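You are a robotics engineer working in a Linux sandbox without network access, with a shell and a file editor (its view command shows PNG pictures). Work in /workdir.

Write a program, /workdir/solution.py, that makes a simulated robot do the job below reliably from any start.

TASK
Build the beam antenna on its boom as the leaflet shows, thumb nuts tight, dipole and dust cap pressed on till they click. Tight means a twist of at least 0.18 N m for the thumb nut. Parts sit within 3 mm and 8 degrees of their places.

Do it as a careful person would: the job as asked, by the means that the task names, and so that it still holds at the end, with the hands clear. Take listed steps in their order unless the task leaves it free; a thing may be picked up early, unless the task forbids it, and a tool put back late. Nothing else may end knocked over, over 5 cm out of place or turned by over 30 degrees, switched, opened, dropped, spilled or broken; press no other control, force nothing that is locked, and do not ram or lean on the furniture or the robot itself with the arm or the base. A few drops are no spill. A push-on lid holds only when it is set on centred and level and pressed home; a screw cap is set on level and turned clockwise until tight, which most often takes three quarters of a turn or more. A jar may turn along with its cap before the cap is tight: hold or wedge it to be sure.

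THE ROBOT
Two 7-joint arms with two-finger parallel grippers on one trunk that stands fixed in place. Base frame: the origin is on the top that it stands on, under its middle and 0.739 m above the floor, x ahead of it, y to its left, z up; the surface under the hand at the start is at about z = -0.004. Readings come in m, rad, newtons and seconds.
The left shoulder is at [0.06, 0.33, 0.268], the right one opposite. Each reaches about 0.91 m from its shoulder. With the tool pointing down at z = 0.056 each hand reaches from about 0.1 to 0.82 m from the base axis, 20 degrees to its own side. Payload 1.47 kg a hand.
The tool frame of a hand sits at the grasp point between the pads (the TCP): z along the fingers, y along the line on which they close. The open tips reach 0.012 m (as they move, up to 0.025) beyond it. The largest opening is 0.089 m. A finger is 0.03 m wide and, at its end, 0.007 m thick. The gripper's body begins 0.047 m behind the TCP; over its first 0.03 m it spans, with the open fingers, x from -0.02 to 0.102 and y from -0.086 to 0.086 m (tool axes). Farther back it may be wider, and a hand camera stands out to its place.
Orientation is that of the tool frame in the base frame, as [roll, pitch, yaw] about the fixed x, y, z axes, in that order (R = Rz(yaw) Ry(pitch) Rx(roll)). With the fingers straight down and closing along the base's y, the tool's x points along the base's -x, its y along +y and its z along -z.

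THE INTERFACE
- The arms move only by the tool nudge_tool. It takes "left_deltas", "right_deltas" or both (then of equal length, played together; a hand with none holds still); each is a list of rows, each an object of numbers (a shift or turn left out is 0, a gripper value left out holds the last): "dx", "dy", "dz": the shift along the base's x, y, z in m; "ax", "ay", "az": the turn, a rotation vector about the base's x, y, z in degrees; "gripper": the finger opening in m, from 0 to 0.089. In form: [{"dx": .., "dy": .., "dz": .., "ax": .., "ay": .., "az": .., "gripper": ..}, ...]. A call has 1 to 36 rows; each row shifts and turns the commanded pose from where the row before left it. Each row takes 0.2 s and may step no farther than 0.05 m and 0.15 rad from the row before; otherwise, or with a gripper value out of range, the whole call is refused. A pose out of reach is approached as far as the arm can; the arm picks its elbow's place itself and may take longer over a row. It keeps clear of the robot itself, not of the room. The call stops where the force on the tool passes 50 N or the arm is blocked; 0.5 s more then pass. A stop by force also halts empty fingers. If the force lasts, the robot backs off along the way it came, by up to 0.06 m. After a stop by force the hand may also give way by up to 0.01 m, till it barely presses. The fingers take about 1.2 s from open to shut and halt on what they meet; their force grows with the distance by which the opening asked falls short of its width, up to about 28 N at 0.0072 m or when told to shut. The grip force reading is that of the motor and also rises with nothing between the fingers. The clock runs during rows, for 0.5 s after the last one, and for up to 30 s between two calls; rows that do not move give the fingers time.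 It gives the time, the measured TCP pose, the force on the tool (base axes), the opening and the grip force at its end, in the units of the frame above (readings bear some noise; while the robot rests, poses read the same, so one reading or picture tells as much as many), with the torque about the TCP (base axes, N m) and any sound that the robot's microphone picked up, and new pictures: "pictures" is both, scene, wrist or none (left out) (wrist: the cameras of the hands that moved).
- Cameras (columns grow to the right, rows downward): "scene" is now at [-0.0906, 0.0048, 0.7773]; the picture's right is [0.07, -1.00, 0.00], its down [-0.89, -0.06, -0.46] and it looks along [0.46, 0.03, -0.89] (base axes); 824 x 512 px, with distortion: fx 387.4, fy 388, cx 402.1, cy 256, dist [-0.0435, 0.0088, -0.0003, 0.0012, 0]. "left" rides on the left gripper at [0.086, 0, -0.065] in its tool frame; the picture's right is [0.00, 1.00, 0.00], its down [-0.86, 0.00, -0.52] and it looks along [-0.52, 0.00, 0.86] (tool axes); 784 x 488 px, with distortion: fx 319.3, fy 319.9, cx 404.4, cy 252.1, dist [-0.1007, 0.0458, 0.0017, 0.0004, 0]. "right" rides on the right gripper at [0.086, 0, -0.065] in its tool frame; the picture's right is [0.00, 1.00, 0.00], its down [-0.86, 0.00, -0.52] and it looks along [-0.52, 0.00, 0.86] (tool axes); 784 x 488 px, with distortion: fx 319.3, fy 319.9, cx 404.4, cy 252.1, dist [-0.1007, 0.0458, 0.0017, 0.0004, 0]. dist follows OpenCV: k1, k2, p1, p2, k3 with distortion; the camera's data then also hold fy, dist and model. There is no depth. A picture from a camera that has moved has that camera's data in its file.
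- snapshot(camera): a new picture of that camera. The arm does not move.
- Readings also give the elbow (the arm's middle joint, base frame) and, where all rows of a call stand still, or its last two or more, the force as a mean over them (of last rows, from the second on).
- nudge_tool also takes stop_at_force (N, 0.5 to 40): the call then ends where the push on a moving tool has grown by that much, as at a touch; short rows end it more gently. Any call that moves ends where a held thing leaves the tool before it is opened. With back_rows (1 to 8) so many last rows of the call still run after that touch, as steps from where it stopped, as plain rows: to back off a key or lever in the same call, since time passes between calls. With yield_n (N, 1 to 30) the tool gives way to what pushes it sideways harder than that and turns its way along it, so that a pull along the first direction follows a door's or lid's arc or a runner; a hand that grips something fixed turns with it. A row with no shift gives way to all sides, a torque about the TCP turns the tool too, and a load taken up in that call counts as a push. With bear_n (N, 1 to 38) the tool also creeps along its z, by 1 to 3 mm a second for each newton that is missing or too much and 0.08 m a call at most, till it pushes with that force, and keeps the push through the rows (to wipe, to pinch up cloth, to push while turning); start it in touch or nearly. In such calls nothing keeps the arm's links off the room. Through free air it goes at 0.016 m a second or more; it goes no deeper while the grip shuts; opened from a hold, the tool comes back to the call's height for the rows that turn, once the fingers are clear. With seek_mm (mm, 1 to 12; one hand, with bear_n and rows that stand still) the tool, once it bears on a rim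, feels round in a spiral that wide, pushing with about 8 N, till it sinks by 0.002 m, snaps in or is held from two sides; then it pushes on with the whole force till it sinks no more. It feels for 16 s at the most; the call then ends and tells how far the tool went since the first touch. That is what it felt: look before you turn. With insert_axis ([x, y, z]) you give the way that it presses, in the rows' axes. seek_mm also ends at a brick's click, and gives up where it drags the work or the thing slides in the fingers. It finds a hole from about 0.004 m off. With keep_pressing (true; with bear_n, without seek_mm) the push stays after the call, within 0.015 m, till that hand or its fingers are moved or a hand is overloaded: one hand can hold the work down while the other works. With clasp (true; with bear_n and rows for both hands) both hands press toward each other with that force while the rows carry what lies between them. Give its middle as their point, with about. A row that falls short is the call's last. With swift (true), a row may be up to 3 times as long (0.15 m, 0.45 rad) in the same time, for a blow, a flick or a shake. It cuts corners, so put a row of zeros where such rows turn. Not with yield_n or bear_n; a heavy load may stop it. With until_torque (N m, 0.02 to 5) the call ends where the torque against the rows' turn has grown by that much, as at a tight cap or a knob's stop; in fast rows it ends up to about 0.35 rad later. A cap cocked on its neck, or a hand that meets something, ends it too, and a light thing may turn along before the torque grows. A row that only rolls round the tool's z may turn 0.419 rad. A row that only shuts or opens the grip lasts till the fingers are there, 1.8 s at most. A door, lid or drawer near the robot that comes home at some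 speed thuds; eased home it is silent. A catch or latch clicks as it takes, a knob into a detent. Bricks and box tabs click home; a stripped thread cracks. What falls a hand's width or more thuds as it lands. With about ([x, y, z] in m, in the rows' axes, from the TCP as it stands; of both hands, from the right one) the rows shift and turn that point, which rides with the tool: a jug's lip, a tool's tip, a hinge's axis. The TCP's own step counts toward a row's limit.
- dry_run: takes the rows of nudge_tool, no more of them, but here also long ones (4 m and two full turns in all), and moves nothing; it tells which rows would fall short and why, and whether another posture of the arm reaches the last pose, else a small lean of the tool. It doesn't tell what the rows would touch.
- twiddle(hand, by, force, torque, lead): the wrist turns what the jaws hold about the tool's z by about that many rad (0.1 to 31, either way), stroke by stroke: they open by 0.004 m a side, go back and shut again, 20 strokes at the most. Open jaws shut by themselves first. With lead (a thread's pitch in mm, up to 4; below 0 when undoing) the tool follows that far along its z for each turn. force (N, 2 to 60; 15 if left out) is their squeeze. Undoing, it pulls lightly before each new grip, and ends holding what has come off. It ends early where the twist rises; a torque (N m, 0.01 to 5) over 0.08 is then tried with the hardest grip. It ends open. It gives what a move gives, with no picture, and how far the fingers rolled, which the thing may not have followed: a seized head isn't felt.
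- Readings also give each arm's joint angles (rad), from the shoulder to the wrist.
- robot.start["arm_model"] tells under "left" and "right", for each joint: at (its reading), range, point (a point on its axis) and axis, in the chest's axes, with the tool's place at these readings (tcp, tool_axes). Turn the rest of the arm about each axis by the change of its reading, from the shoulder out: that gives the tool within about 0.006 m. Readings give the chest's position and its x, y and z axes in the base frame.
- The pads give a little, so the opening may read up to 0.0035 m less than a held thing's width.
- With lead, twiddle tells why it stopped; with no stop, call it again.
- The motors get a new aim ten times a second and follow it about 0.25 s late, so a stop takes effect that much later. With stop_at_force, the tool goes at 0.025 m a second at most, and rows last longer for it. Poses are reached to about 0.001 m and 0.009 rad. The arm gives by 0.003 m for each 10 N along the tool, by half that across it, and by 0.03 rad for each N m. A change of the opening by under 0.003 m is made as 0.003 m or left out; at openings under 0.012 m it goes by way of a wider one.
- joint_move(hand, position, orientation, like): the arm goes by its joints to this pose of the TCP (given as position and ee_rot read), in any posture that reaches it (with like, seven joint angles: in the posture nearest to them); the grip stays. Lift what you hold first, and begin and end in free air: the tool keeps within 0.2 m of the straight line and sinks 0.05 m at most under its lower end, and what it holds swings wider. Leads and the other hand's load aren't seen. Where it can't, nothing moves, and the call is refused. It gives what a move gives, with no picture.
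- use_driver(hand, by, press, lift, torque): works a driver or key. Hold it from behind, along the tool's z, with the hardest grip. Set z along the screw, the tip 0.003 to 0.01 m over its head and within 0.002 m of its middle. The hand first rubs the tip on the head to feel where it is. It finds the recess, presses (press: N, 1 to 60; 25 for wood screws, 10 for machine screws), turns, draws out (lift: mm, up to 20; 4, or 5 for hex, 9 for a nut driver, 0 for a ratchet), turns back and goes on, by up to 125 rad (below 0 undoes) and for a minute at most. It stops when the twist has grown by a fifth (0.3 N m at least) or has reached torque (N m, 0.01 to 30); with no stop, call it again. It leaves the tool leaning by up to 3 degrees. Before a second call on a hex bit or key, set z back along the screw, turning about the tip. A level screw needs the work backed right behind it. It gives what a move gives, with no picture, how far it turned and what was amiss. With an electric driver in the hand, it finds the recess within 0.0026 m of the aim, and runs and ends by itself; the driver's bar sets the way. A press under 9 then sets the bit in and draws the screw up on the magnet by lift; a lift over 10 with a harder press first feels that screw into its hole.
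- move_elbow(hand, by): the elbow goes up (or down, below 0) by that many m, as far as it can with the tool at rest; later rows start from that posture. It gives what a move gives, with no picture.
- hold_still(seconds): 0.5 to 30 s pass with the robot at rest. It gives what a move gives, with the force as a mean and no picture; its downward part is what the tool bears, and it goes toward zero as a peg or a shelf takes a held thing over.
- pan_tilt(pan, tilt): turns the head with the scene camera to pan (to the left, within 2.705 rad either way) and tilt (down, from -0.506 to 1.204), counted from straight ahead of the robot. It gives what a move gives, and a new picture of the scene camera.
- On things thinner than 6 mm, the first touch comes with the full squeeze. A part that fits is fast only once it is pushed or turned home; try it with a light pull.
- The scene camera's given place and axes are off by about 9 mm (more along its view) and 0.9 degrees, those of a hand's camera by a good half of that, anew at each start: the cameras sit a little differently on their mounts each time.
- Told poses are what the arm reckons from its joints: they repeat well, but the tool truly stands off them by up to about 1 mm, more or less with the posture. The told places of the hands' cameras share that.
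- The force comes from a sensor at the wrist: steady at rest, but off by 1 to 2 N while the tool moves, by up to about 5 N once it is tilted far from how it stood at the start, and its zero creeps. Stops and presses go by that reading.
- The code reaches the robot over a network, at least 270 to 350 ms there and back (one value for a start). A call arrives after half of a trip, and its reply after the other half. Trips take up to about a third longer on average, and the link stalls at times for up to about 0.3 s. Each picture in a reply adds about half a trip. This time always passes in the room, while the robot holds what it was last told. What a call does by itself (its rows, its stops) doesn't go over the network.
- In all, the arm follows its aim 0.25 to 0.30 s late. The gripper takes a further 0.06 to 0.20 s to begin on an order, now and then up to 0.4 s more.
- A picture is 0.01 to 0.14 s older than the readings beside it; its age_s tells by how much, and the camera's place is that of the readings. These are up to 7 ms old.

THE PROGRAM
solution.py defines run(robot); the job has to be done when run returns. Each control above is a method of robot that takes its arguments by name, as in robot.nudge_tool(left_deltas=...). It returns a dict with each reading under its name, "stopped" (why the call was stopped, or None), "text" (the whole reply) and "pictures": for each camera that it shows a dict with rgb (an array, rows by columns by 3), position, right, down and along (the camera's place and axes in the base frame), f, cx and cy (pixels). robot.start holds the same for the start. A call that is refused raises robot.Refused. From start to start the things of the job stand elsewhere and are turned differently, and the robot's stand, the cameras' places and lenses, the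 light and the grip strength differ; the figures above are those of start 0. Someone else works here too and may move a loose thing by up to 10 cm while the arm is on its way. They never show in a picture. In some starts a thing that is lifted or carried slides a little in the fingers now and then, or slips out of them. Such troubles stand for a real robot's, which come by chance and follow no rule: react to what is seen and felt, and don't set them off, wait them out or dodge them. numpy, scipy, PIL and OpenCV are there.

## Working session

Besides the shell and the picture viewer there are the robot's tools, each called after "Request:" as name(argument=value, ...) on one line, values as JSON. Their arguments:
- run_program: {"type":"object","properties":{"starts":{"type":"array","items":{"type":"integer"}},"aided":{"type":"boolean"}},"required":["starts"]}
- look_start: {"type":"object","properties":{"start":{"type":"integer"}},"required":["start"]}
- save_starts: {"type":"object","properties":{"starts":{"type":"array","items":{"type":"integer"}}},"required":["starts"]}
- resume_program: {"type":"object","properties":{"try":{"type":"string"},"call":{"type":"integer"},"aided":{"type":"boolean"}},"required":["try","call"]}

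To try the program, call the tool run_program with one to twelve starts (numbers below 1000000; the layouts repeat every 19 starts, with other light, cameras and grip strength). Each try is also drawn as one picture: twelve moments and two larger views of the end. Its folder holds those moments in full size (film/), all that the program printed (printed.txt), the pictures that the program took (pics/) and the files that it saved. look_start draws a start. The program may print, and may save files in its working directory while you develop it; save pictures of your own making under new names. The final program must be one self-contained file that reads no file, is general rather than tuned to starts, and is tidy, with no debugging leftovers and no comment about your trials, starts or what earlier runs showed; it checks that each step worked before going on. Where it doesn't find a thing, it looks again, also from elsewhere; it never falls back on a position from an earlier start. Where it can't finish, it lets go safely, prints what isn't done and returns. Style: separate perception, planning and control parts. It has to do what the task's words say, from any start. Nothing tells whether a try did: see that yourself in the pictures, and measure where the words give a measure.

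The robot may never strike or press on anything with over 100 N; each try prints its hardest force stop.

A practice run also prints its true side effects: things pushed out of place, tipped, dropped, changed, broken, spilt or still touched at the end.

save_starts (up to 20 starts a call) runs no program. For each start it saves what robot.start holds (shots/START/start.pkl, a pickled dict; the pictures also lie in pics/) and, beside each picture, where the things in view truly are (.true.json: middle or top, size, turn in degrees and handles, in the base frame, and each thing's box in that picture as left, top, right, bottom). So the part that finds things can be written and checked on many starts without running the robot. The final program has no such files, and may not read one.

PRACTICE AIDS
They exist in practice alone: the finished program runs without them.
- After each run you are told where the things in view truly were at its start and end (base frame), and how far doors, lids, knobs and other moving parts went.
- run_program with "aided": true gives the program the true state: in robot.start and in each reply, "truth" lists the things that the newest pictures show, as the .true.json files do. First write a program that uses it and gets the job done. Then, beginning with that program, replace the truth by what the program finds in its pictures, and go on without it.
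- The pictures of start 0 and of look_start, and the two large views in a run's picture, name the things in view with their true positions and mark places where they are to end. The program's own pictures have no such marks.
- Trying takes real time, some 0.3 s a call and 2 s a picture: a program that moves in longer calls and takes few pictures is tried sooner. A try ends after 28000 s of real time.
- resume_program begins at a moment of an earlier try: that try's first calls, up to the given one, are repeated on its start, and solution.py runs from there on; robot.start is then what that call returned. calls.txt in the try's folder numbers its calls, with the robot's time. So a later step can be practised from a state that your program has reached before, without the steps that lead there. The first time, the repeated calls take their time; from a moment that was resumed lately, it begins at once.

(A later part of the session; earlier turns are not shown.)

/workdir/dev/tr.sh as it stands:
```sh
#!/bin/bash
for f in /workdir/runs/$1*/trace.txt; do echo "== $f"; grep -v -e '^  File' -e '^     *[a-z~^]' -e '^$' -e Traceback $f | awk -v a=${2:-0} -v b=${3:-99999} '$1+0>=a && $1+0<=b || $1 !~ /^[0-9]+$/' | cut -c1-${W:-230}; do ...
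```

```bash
        """Goes down until the part bears or is at the floor's height; gives the push and the way gone."""
        push, sunk = np.zeros(3), 0
        while push[2] < 3.5 and hand.part[2, 3] > floor:
            push, sunk = hand.feel(-2 * MM * Z) - free, sunk + 2 * MM
            if hand.has_lost_part() or sunk > 0.03:
                raise Trouble(f"the {hand.kind.name} does not go down")
        return push, sunk

    def _find_hole(self, hand, seat, height, free):
        """Dabs the part on its mate, here and there, until it sinks in; gives the push on it."""
        start, aim = hand.pose, np.zeros(2)
        search = HoleSearch(hand.part[:3, 3] - (start @ hand.camera)[:3, 3])
        outward = unit((start[:3, 3] - hand.arm.shoulder) * [1, 1, 0])
        inside = floor = height + seat.entry - 4.5 * MM
        if seat.kind is NUTS:
            aside = np.round(5 * hand.boom[:3, 0]) * MM
            hand.shift(aside)
            _, sunk = self._dab(hand, free, floor)
            inside, floor = hand.part[2, 3] - 1.3 * MM, hand.part[2, 3] - 4 * MM
            hand.nudge(hand.rows(sunk * Z, step=3 * MM) + hand.rows(-aside) + [{}] * 2)
        for _ in range(20):
            push, sunk = self._dab(hand, free, floor)
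            if hand.part[2, 3] <= inside:
                return push
            search.missed(aim, hand.pose[:2, 3] - start[:2, 3], push + 0.3 * push[2] * outward)
            before, aim = aim, search.next_aim()
            hand.nudge(hand.rows(sunk * Z, step=3 * MM) + [{}] + hand.rows(np.r_[aim - before, 0]) + [{}] * 2)
            if (hand.read("mean force") - free)[2] < -4:
                return self._dab(hand, free, floor)[0]
        raise Trouble(f"the {seat.name} does not find its mate")

    def set_on(self, hand, seat, stances):
        """Lowers the held part onto its mate until it bears, and lets go; a push fit is first pressed in the grip."""
        height = self._present(hand, seat, stances)
        free = hand.feel()
        self.link.sounds = ""
        push = self._find_hole(hand, seat, height, free)
        if seat.kind is not NUTS:
            hand.ease(free, push)
            if hand.part[2, 3] > height + 12 * MM:
                hand.shift((height + 8 * MM - hand.part[2, 3]) * Z, 2 * MM, stop_at_force=6)
            push = hand.ease(free, hand.feel() - free)
            for _ in range(12):
                if push[2] > 3:
                    break
                push = hand.ease(free, hand.feel(-2 * MM * Z) - free, 3)
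            if hand.part[2, 3] > height + seat.rest + 4 * MM:
                raise Trouble(f"the {seat.name} does not go down")
        if seat.kind in (DIPOLES, CAPS):
            push = self._press(hand, free, push, 40, hand.pose[2, 3] - 2 * MM)
        self._relax(hand, free, push)
        hand.release(hand.width + 12 * MM)

    def clicked(self):
        return "snap" in self.link.sounds or "click" in self.link.sounds

    def _press(self, hand, free, push, most, floor):
        """Presses harder and harder until there is a click, the push is at its most or the tool at the floor."""
        for _ in range(25):
            if self.clicked() or push[2] > most or hand.pose[2, 3] < floor:
                break
            push = hand.feel(-2 * MM * Z) - free
            push = hand.ease(free, push, 3.5 + 0.1 * push[2])
        return push

    @staticmethod
    def _relax(hand, free, push):
        for _ in range(14):
            if push[2] < 4:
                break
            push = hand.ease(free, hand.feel((2 if push[2] > 8 else 1) * MM * Z) - free, 4)

    def _go_over(self, hand, seat, tips, opening, rise):
        """Sets the empty hand upright over a seat, with the finger tips this far above the part's place."""
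        reach = tip_reach(min(opening, 0.03)) + tips
        now = hand.pose
        upright = pose(apply(hand.boom @ seat.place, reach * Z), align(now[:3, 2], -Z) @ now[:3, :3])
        shift, twist = hand.offset(upright)
        if length(shift[:2]) > 5 * MM or length(twist) > 5 * DEG or abs(hand.opening - opening) > 5 * MM:
            hand.shift(-0.04 * now[:3, 2], 0.01)
            hand.grip(opening)
            tools = [pose(upright[:3, 3], downward(azimuth * DEG)) for azimuth in range(0, 360, 30)]
            hand.travel(self._stances(hand, tools, opening, rise))
            upright = pose(upright[:3, 3], levelled(hand.pose)[:3, :3])
        if length(hand.offset(upright)[0]) > 3 * MM:
            hand.approach(upright)
        hand.settle(upright)

    def press_home(self, hand, seat):
        """Presses on the part's top with the shut fingers until it clicks."""
        top = seat.kind.shape.corners[:, 2].max()
        self._go_over(hand, seat, top + seat.rest + 5 * MM, 0, 0.02)
        free = hand.feel()
        push = self._press(hand, free, np.zeros(3), 42, hand.pose[2, 3] - seat.rest - 9 * MM)
        self._relax(hand, free, push)
        hand.shift(0.01 * Z)
        hand.grip(0.05)
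        if not self.clicked():
            raise Trouble(f"the {seat.name} did not click")

    def screw_down(self, hand, seat):
        """Turns a nut down its stud until the twist is well over what counts as tight."""
        torque = 0.26
        for _ in range(7):
            height = self.scout.on_seat(hand, seat)
            if height is None:
                raise Trouble(f"the {seat.name} does not show on its stud")
            self._go_over(hand, seat, max(height, 0) + NUTS.tips + MM, 38 * MM, 0.03)
            stopped = self.link.call("twiddle", hand=hand.side, by=31, force=15, torque=torque, lead=1.0)["stopped"]
            if stopped and "torque asked" in stopped:
                return
            if stopped:
                torque = max(torque - 0.02, 0.21)
        raise Trouble(f"the {seat.name} does not get tight")

    def fasten(self, hand, seat):
        if seat.kind is NUTS:
            self.screw_down(hand, seat)
        elif seat.kind in (DIPOLES, CAPS) and not self.clicked():
            self.press_home(hand, seat)
        hand.shift(-0.045 * hand.pose[:3, 2], 0.01)


class Job:
    """Goes through the leaflet's steps, and tries each again where something has gone wrong."""

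    def __init__(self, robot):
        self.link = Link(robot)
        self.hands = left, right = Hand(self.link, "left"), Hand(self.link, "right")
        left.other, right.other = right, left
        self.scout = Scout(self.link, self.hands)
        self.handler = self.fitter = None

    def set_up(self):
        self.scout.set_up()
        self.handler = Handler(self.scout)
        self.fitter = Fitter(self.scout, self.handler)

    def _holder(self):
        return next((hand for hand in self.hands if hand.kind), None)

    def _bring(self, seat):
        """Gets the part onto its mate; gives the hand that has let go of it there."""
        for _ in range(4):
            hand = self._holder() or self.handler.fetch(seat.kind)
            if seat.kind.flat and abs(hand.held[1, 2]) > 0.5:
                hand = self.handler.pass_on(hand)
            stances = self.fitter.stances(hand, seat)
            if stances:
                self.fitter.set_on(hand, seat, stances)
                return hand
            self.handler.put_down(hand)
        raise Trouble(f"the {seat.kind.name} cannot be turned upright")

    def _sits(self, hand, seat, slack):
        """Whether the part stands at most so far over its seat. One that sits askew is picked up again."""
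        height = self.scout.on_seat(hand, seat)
        if height is not None and height < slack:
            return True
        found = self.scout.near_seat(hand, seat)
        if found is None:
            return False
        off = step_between(hand.boom @ seat.place, found[0])
        if off[2] < slack and length(off[3:5 if seat.kind.spins == 0 else 6]) < 7 * DEG:
            return True
        if seat.kind is not NUTS:
            self.handler.pick(hand, seat.kind, *found)
        return False

    def build(self, seat):
        hand, mishaps = None, 0
        for _ in range(12):
            try:
                if mishaps >= 2 and self._holder():
                    mishaps = 0
                    self.handler.put_down(self._holder())
                if hand is None or not self._sits(hand, seat, seat.entry + 2 * MM):
                    hand = None
                    hand = self._bring(seat)
                self.fitter.fasten(hand, seat)
                if self._sits(hand, seat, 2.5 * MM):
                    self.scout.bench.built.append(seat)
                    return
            except Trouble as trouble:
                print(f"{trouble}; trying again")
                self._recover()
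                mishaps = mishaps + 1 if self._holder() else 0
        raise Trouble(f"the {seat.name} could not be fitted")

    def _recover(self):
        """Notes where a lost part may have fallen, and lifts the hands off whatever they are near."""
        self.link.call("hold_still", seconds=1)
        for hand in self.hands:
            if hand.has_lost_part():
                self.scout.bench.expect(hand.kind, pose([*hand.part[:2, 3], self.scout.bench.level + 0.01]))
                hand.release(hand.width + 8 * MM)
            if min(hand.planner().hand_gaps(hand.pose[None])) < 0.015:
                hand.shift(0.04 * Z, 4 * MM, stop_at_force=8)

    def finish(self):
        """Lays down what is still held, and takes the hands away from the work."""
        for hand in self.hands:
            with contextlib.suppress(Trouble):
                if hand.kind:
                    self.handler.put_down(hand)
            with contextlib.suppress(Trouble):
                hand.park()


def run(robot):
    job = Job(robot)
    left_to_do = list(SEATS)
    try:
        job.set_up()
        for seat in SEATS:
            job.build(seat)
            left_to_do.remove(seat)
    except Trouble as trouble:
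        print(f"Stopped: {trouble}.")
    if job.scout.bench:
        job.finish()
    print("Not done: " + ", ".join(seat.name for seat in left_to_do) if left_to_do else "The antenna is built.")
E
python - <<'E'
p='/workdir/src/a_head.py'; s=open(p).read(); s=s.replace("import itertools\n","import contextlib\nimport itertools\n"); open(p,'w').write(s)
p='/workdir/src/f_plan.py'; s=open(p).read()
s=s.replace('''    def overviews(self''','''    def looks_from(self, target, camera, azimuth, lean, distance):
        """Ranked postures from which the hand's camera sees a target from about this side."""
        changes = np.array(list(itertools.product((0, 0.25, -0.25, 0.5, -0.5), (0, 0.17, 0.35), (0, 0.04))))
        axes = [downward(azimuth + a, lean + b) for a, b, _ in changes]
        tools = [pose(target - a @ apply(camera, (distance + c) * Z), a) for a, c in zip(axes, changes[:, 2])]
        return [posture for _, _, posture in self.ranked(tools, np.abs(changes) @ [0.6, 0.6, 3], 0.025)]

    def overviews(self''')
s=s.replace('''    def expect(self''','''    def doubt_around(self, place):
        for sighting in self.loose:
            if length(sighting.place[:3, 3] - place[:3, 3]) < 0.1:
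                sighting.votes = min(sighting.votes, 0.1)

    def expect(self''')
s=s.replace("        free = self.bench.distance(lines)\n","        free = box_distance(self.bench.furniture(), lines)\n")
s=s.replace('''    def obstacles(self):
        """The wall, the neighbouring jobs, the head and everything that has been found."""''','''    def furniture(self):
        """The wall, the neighbouring jobs, the head, and the larger things of this job."""''')
s=s.replace('''        boxes += self.boom_boxes() + self.mast_boxes() + self.leaflet_boxes()
        return boxes + [self''','''        return boxes + self.boom_boxes() + self.mast_boxes() + self.leaflet_boxes()

    def obstacles(self):
        return self.furniture() + [self''')
s=s.replace("for kind in {seat.kind for seat in SEATS if seat not in self.built}:","for kind in dict.fromkeys(seat.kind for seat in SEATS if seat not in self.built):")
open(p,'w').write(s)
p='/workdir/dev/debug.py'; s=open(p).read()
s=s.replace("'grip(w%.0f lean%.0f c%.1f)'%(v.width/MM,v.lean/DEG,v.cost)","'grip(w%.0f lean%.0f c%.1f)'%(v.width/MM,angle_between(v.tool[:3,2],-Z)/DEG,v.cost)").replace("r.get('sound')","r.get('heard')")
open(p,'w').write(s)
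E
cat > dev/hooks.py <<'E'
KINDS=[SADDLES,NUTS,CAPS,DIPOLES]+ELEMENTS
def wrapm(owner,name):
    def deco(g):
        f=getattr(owner,name) if owner else globals()[name]
        h=lambda *a,**k: g(f,*a,**k)
        if owner: setattr(owner,name,staticmethod(h) if isinstance(owner.__dict__[name],staticmethod) else h)
        else: globals()[name]=h
    return deco
_print=print
def print(*a): say('PRINT',*a) if a[0].strip() else _print(*a)
@wrapm(Job,'__init__')
def _(f,self,robot): f(self,robot); D.job=self
@wrapm(None,'calibrate')
def _(f,views,*a): r=f(views,*a); say('calibrate',_fmt(r),'%.2f'%support(views,BOOM,r[1])); return r
for o,n in ((Handler,'put_down'),(Handler,'pass_on'),(Fitter,'press_home'),(Scout,'find_boom_again'),(Scout,'near_seat')): trace(o,n,True)
@wrapm(None,'identify')
def _(f,views,kind,spot):
    p,m=f(views,kind,spot); say('identify',kind.name,show(p),'%.2f'%m,true_near(kind,p)); return p,m
@wrapm(Scout,'examine')
def _(f,self,hand,kind,spot):
    r=f(self,hand,kind,spot)
    if not r: say('EMPTY',kind.name,show(spot))
    return r
@wrapm(Scout,'on_seat')
def _(f,self,hand,seat):
    r=f(self,hand,seat); say('on_seat',None if r is None else round(r/MM,1),true_near(seat.kind,shifted(hand.boom@seat.place,(r or 0)*Z))); return r
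@wrapm(Handler,'_take')
def _(f,self,hand,kind,place,views,grip,opening,start):
    say('take',hand.side,_fmt(grip),'slant %.0f'%(angle_between((place@grip.tool)[:3,2],-Z)/DEG),'spare %.0f'%((opening-grip.width)/MM)); return f(self,hand,kind,place,views,grip,opening,start)
def record(*a):
    if D.log: _P(open('rec.pkl','ab')).dump((D.n,)+a)
@wrapm(Handler,'inspect')
def _(f,self,hand):
    b=hand.held; v=f(self,hand); record('inspect',hand.kind,b,hand.held)
    d=np.r_[(hand.held[:3,3]-b[:3,3])/MM,turn_vector(hand.held[:3,:3]@b[:3,:3].T)/DEG][[0,2,4]]
    say('inspect'+' SLID'*(abs(d).max()>1),d.round(1),'sup %.2f'%support([v],hand.kind.shape,hand.part),'open %.1f'%(hand.opening/MM),true_near(hand.kind,hand.part)); return v
@wrapm(Scout,'boom_in')
def _(f,self,hand,view,seat):
    r=f(self,hand,view,seat); D.seen=r
    if r is None: say('BOOM not seen')
    return r
@wrapm(Fitter,'_find_hole')
def _(f,self,hand,seat,*a):
    r=f(self,hand,seat,*a); S=hand.boom@seat.place
    say('hole: part',(apply(inverse(S),hand.part[:3,3])/MM).round(1),'seen',(apply(inverse(S),(D.seen@seat.place)[:3,3])/MM).round(1),'cam',(S[:3,:3].T@hand.pose[:3,0]).round(1),'F',r.round(1)); return r
@wrapm(HoleSearch,'missed')
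def _(f,self,aim,at,push): say('   miss',aim/MM,(at/MM).round(1),push.round(1)); f(self,aim,at,push)
class _P(pickle.Pickler):
    def persistent_id(s,o):
        if isinstance(o,Kind): return ('K',KINDS.index(o))
        if isinstance(o,Seat): return ('S',SEATS.index(o))
        if isinstance(o,Sighting): return ('G',(KINDS.index(o.kind),o.place.tolist(),float(o.votes)))
        if isinstance(o,(Hand,Link,Bench,Arm,View,Scout,Handler,Fitter)): return ('X',0)
class _U(pickle.Unpickler):
    def persistent_load(s,p): return KINDS[p[1]] if p[0]=='K' else SEATS[p[1]] if p[0]=='S' else Sighting(KINDS[p[1][0]],np.array(p[1][1]),p[1][2]) if p[0]=='G' else Ellipsis
def _objs(j): return [j.scout,j.scout.bench,*j.hands]
def dump(job):
    if D.log: _P(open('state%d.pkl'%D.n,'wb')).dump([dict(o.__dict__) for o in _objs(job)])
@wrapm(Job,'build')
def _(f,self,seat): say('## build',seat.name); dump(self); return f(self,seat)
def revive(robot,run,call):
    d='/workdir/runs/'+run; S=_U(open(f'{d}/state{call}.pkl','rb')).load(); D.n=call
    class F: start=dict(pickle.load(open('/workdir/shots/0/start.pkl','rb'))); Refused=robot.Refused
    j=Job(F); j.link.robot=robot; j.link.readings.update(robot.start)
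    j.scout.bench=Bench(S[1]['boom'],S[1]['shoulders'])
    for o,st in zip(_objs(j),S): o.__dict__.update({k:v for k,v in st.items() if v is not Ellipsis and k!='hands'})
    for h in j.hands: h.bench=j.scout.bench; h.arm=Arm(robot.start['arm_model'][h.side],np.array(j.link.readings['chest position']))
    j.handler=Handler(j.scout); j.fitter=Fitter(j.scout,j.handler)
    if type(robot).__name__!='Replay': j.link.call('hold_still',seconds=0.5)
    return j
E
sed -i "s/    else: print(line)/    else: _print(line)/" dev/debug.py
dev/build.sh && python -m pyflakes solution.py 2>/dev/null | head; df -h /workdir | tail -1
```

```text
2148 solution.py
/dev/vda        252G  1.9G   80G   3% /
```

Request:
run_program(starts=[11,9], aided=true)

```text
start 11: the program ran to its end; ended at 120 s after 74 calls; force stops 0; side effects: beam saddle2 is still touched; picture: runs/016_start11/film.png
truly, at the start (base frame, m): element saddle middle [0.268, -0.238, 0.005], turned 2.0 degrees; red element middle [0.394, 0.289, 0.016], turned -61.0 degrees; element saddle middle [0.36, -0.589, 0.005], turned 37.0 degrees; gold element middle [0.356, 0.355, 0.016], turned -61.0 degrees; element saddle middle [0.213, -0.467, 0.005], turned -67.0 degrees; green element middle [0.412, 0.256, 0.016], turned -61.0 degrees; element saddle middle [0.191, -0.365, 0.005], turned 170.0 degrees; blue element middle [0.375, 0.322, 0.016], turned -61.0 degrees; thumb nut middle [0.468, -0.532, 0.001], turned -25.0 degrees; thumb nut middle [0.152, -0.173, 0.001], turned 156.0 degrees; thumb nut middle [0.456, -0.311, 0.009], turned 133.0 degrees; thumb nut middle [0.537, -0.362, 0.001], turned -32.0 degrees; loop dipole middle [0.435, 0.216, 0.025], turned -61.0 degrees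; dust cap middle [0.266, -0.556, 0.002], turned -153.0 degrees; antenna leaflet middle [0.611, -0.059, 0.127], turned -88.0 degrees; antenna boom middle [0.358, -0.072, 0.042], turned -88.0 degrees
truly, at the end (base frame, m): element saddle middle [0.268, -0.238, 0.005], turned 2.0 degrees; red element middle [0.394, 0.289, 0.016], turned -61.0 degrees; element saddle middle [0.36, -0.589, 0.005], turned 37.0 degrees; gold element middle [0.356, 0.355, 0.016], turned -61.0 degrees; element saddle middle [0.219, -0.479, 0.053], turned -68.0 degrees; green element middle [0.412, 0.256, 0.016], turned -61.0 degrees; element saddle middle [0.191, -0.365, 0.005], turned 170.0 degrees; blue element middle [0.375, 0.322, 0.016], turned -61.0 degrees; thumb nut middle [0.468, -0.532, 0.001], turned -25.0 degrees; thumb nut middle [0.152, -0.173, 0.001], turned 156.0 degrees; thumb nut middle [0.456, -0.311, 0.009], turned 133.0 degrees; thumb nut middle [0.537, -0.362, 0.001], turned -32.0 degrees; loop dipole middle [0.435, 0.216, 0.025], turned -61.0 degrees; dust cap middle [0.266, -0.556, 0.002], turned -153.0 degrees; parts board middle [0.391, -0.404, -0.002], turned -88.0 degrees; orange link plug middle [0.261, 0.577, 0.017], turned -88.0 degrees

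start 9: the program ran to its end; ended at 179 s after 110 calls; force stops 0; side effects: beam saddle1 is still touched; picture: runs/016_start9/film.png
truly, at the start (base frame, m): element saddle middle [0.385, -0.336, 0.012], turned -63.0 degrees; red element middle [0.324, 0.329, 0.015], turned -64.0 degrees; element saddle middle [0.489, -0.224, 0.004], turned -33.0 degrees; gold element middle [0.291, 0.397, 0.015], turned -64.0 degrees; element saddle middle [0.424, -0.429, 0.008], turned 130.0 degrees; green element middle [0.341, 0.295, 0.015], turned -64.0 degrees; element saddle middle [0.438, -0.335, 0.012], turned 143.0 degrees; blue element middle [0.307, 0.363, 0.015], turned -64.0 degrees; thumb nut middle [0.151, -0.15, 0.0], turned -45.0 degrees; thumb nut middle [0.606, -0.266, 0.0], turned -108.0 degrees; thumb nut middle [0.423, -0.546, 0.0], turned -13.0 degrees; thumb nut middle [0.372, -0.493, 0.0], turned -39.0 degrees; loop dipole middle [0.198, 0.104, 0.008], turned 14.0 degrees; dust cap middle [0.456, -0.149, 0.001], turned 152.0 degrees; parts board middle [0.356, -0.332, -0.003], turned -83.0 degrees; antenna leaflet middle [0.575, 0.035, 0.126], turned -85.0 degrees
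truly, at the end (base frame, m): element saddle middle [0.385, -0.336, 0.012], turned -63.0 degrees; red element middle [0.324, 0.329, 0.015], turned -64.0 degrees; element saddle middle [0.489, -0.224, 0.054], turned -32.0 degrees; gold element middle [0.291, 0.397, 0.015], turned -64.0 degrees; element saddle middle [0.424, -0.429, 0.008], turned 130.0 degrees; green element middle [0.341, 0.295, 0.015], turned -64.0 degrees; element saddle middle [0.401, -0.381, 0.012], turned 144.0 degrees; blue element middle [0.307, 0.363, 0.015], turned -64.0 degrees; thumb nut middle [0.151, -0.15, 0.0], turned -45.0 degrees; thumb nut middle [0.606, -0.266, 0.0], turned -108.0 degrees; thumb nut middle [0.423, -0.546, 0.0], turned -13.0 degrees; thumb nut middle [0.372, -0.493, 0.0], turned -39.0 degrees; loop dipole middle [0.198, 0.104, 0.008], turned 14.0 degrees; dust cap middle [0.456, -0.149, 0.001], turned 152.0 degrees; parts board middle [0.356, -0.332, -0.003], turned -83.0 degrees; antenna boom middle [0.343, -0.012, 0.041], turned -84.0 degrees
```

```bash
cd /workdir && W=170 dev/tr.sh 016 | head -150
```

```text
== /workdir/runs/016_start11/trace.txt
 16   26 calibrate [-2.3 -0.0 -4.6 | -0.2 0.3 0.1] [357.2 -72.0 -6.3 | -0.0 0.0 -87.4] 0.86
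 44   73 calibrate [-0.2 2.4 -4.5 | -0.3 0.5 -0.1] [357.9 -72.6 -6.1 | 0.0 -0.0 -87.7] 0.89
 56   92 ## build saddle 31 mm from the red end
 62  101 identify saddle [213.9 -467.7 5.0 | 0.0 -0.0 -67.6] 0.75 err [ 0.9 -0.7 -0. ] yaw -67.0 tilt 0
 62  101 take right grip(w30 lean15 c2.9) slant 15 spare 16
TypeError: can't multiply sequence by non-int of type 'numpy.bool'
 74  120 END cpu 7
== /workdir/runs/016_start9/trace.txt
 16   25 calibrate [1.3 -3.1 -1.0 | 0.0 -0.0 0.1] [343.2 -11.5 -6.7 | 0.0 0.1 -83.9] 0.89
 44   70 calibrate [0.6 -1.4 -3.4 | -0.3 0.2 0.6] [342.7 -11.5 -6.9 | -0.0 0.0 -84.0] 0.90
 56   88 ## build saddle 31 mm from the red end
 62   98 identify saddle [385.1 -335.8 11.7 | 0.0 -0.0 -63.0] 0.75 err [ 0.1  0.2 -0.3] yaw -63.0 tilt 0
 62   98 take right grip(w24 lean0 c0.5) slant 0 spare 16
 67  108    > nudge_tool {'stop_at_force': 6} z39.3 F [-0.3, 0.2, 0.7] stopped in row 11 (right hand): the force on the tool changed by as much as was asked; the commande
 68  110 PRINT the right hand stopped: stopped in row 11 (right hand): the force on the tool changed by as much as was asked; the commanded pose now lies on the row's lin
 76  120 identify saddle [421.5 -269.0 94.9 | 24.4 0.0 -82.8] 0.18 err [36.5 67.  82.9] yaw -63.0 tilt 0
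 79  125 identify saddle [487.8 -228.5 1.1 | 91.6 -4.6 -33.2] 0.61 err [-1.2 -4.5 -2.9] yaw -33.0 tilt 0
 79  125 take right grip(w24 lean90 c4.2) slant 5 spare 16
 89  145 PRINT the saddle has been moved; trying again
 98  158 identify saddle [489.4 -224.1 4.0 | -0.0 0.0 -32.4] 0.79 err [ 0.4 -0.1 -0. ] yaw -33.0 tilt 0
 98  158 take right grip(w24 lean0 c0.5) slant 0 spare 16
TypeError: can't multiply sequence by non-int of type 'numpy.bool'
110  179 END cpu 10
```

```bash
cd /workdir && ls; wc -l src/*.py; cat dev/hooks.py dev/build.sh dev/tr.sh
```

```text
dev
pics
runs
shots
solution.py
src
start0
truths.txt
   96 src/a_head.py
  210 src/b_shapes.py
   36 src/b_skinds.py
  195 src/c_view.py
  159 src/d_find.py
   29 src/d_scene.py
  112 src/e_arm.py
  374 src/f_plan.py
   40 src/f_seats.py
  182 src/g_control.py
  578 src/h_job.py
 2011 total
KINDS=[SADDLES,NUTS,CAPS,DIPOLES]+ELEMENTS
def wrapm(owner,name):
    def deco(g):
        f=getattr(owner,name) if owner else globals()[name]
        h=lambda *a,**k: g(f,*a,**k)
        if owner: setattr(owner,name,staticmethod(h) if isinstance(owner.__dict__[name],staticmethod) else h)
        else: globals()[name]=h
    return deco
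_print=print
def print(*a): say('PRINT',*a) if a[0].strip() else _print(*a)
@wrapm(Job,'__init__')
def _(f,self,robot): f(self,robot); D.job=self
@wrapm(None,'calibrate')
def _(f,views,*a): r=f(views,*a); say('calibrate',_fmt(r),'%.2f'%support(views,BOOM,r[1])); return r
for o,n in ((Handler,'put_down'),(Handler,'pass_on'),(Fitter,'press_home'),(Scout,'find_boom_again'),(Scout,'near_seat')): trace(o,n,True)
@wrapm(None,'identify')
def _(f,views,kind,spot):
    p,m=f(views,kind,spot); say('identify',kind.name,show(p),'%.2f'%m,true_near(kind,p)); return p,m
@wrapm(Scout,'examine')
def _(f,self,hand,kind,spot):
    r=f(self,hand,kind,spot)
    if not r: say('EMPTY',kind.name,show(spot))
    return r
@wrapm(Scout,'on_seat')
def _(f,self,hand,seat):
    r=f(self,hand,seat); say('on_seat',None if r is None else round(r/MM,1),true_near(seat.kind,shifted(hand.boom@seat.place,(r or 0)*Z))); return r
@wrapm(Handler,'_take')
def _(f,self,hand,kind,place,views,grip,opening,start):
    say('take',hand.side,_fmt(grip),'slant %.0f'%(angle_between((place@grip.tool)[:3,2],-Z)/DEG),'spare %.0f'%((opening-grip.width)/MM)); return f(self,hand,kind,place,views,grip,opening,start)
def record(*a):
    if D.log: _P(open('rec.pkl','ab')).dump((D.n,)+a)
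@wrapm(Handler,'inspect')
def _(f,self,hand):
    b=hand.held; v=f(self,hand); record('inspect',hand.kind,b,hand.held)
    d=np.r_[(hand.held[:3,3]-b[:3,3])/MM,turn_vector(hand.held[:3,:3]@b[:3,:3].T)/DEG][[0,2,4]]
    say('inspect'+' SLID'*(abs(d).max()>1),d.round(1),'sup %.2f'%support([v],hand.kind.shape,hand.part),'open %.1f'%(hand.opening/MM),true_near(hand.kind,hand.part)); return v
@wrapm(Scout,'boom_in')
def _(f,self,hand,view,seat):
    r=f(self,hand,view,seat); D.seen=r
    if r is None: say('BOOM not seen')
    return r
@wrapm(Fitter,'_find_hole')
def _(f,self,hand,seat,*a):
    r=f(self,hand,seat,*a); S=hand.boom@seat.place
    say('hole: part',(apply(inverse(S),hand.part[:3,3])/MM).round(1),'seen',(apply(inverse(S),(D.seen@seat.place)[:3,3])/MM).round(1),'cam',(S[:3,:3].T@hand.pose[:3,0]).round(1),'F',r.round(1)); return r
@wrapm(HoleSearch,'missed')
def _(f,self,aim,at,push): say('   miss',aim/MM,(at/MM).round(1),push.round(1)); f(self,aim,at,push)
class _P(pickle.Pickler):
    def persistent_id(s,o):
        if isinstance(o,Kind): return ('K',KINDS.index(o))
        if isinstance(o,Seat): return ('S',SEATS.index(o))
        if isinstance(o,Sighting): return ('G',(KINDS.index(o.kind),o.place.tolist(),float(o.votes)))
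        if isinstance(o,(Hand,Link,Bench,Arm,View,Scout,Handler,Fitter)): return ('X',0)
class _U(pickle.Unpickler):
    def persistent_load(s,p): return KINDS[p[1]] if p[0]=='K' else SEATS[p[1]] if p[0]=='S' else Sighting(KINDS[p[1][0]],np.array(p[1][1]),p[1][2]) if p[0]=='G' else Ellipsis
def _objs(j): return [j.scout,j.scout.bench,*j.hands]
def dump(job):
    if D.log: _P(open('state%d.pkl'%D.n,'wb')).dump([dict(o.__dict__) for o in _objs(job)])
@wrapm(Job,'build')
def _(f,self,seat): say('## build',seat.name); dump(self); return f(self,seat)
def revive(robot,run,call):
    d='/workdir/runs/'+run; S=_U(open(f'{d}/state{call}.pkl','rb')).load(); D.n=call
    class F: start=dict(pickle.load(open('/workdir/shots/0/start.pkl','rb'))); Refused=robot.Refused
    j=Job(F); j.link.robot=robot; j.link.readings.update(robot.start)
    j.scout.bench=Bench(S[1]['boom'],S[1]['shoulders'])
    for o,st in zip(_objs(j),S): o.__dict__.update({k:v for k,v in st.items() if v is not Ellipsis and k!='hands'})
    for h in j.hands: h.bench=j.scout.bench; h.arm=Arm(robot.start['arm_model'][h.side],np.array(j.link.readings['chest position']))
    j.handler=Handler(j.scout); j.fitter=Fitter(j.scout,j.handler)
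    if type(robot).__name__!='Replay': j.link.call('hold_still',seconds=0.5)
    return j
#!/bin/bash
# build.sh [final | experiment-file]
cd /workdir
if [ "$1" = final ]; then cat src/*.py > solution.py; else
{ echo "import os; os.environ['OMP_NUM_THREADS']=os.environ['OPENBLAS_NUM_THREADS']='1'"; cat src/*.py; sed -e '/^exec(HOOKS)/{r dev/hooks.py' -e 'd}' dev/debug.py; [ -n "$1" ] && cat dev/$1.py; } > solution.py; fi
python -m py_compile solution.py && rm -rf __pycache__ && wc -l solution.py
#!/bin/bash
for f in /workdir/runs/$1*/trace.txt; do echo "== $f"; grep -v -e '^  File' -e '^     *[a-z~^]' -e '^$' -e Traceback $f | awk -v a=${2:-0} -v b=${3:-99999} '$1+0>=a && $1+0<=b || $1 !~ /^[0-9]+$/' | cut -c1-${W:-230}; done
```

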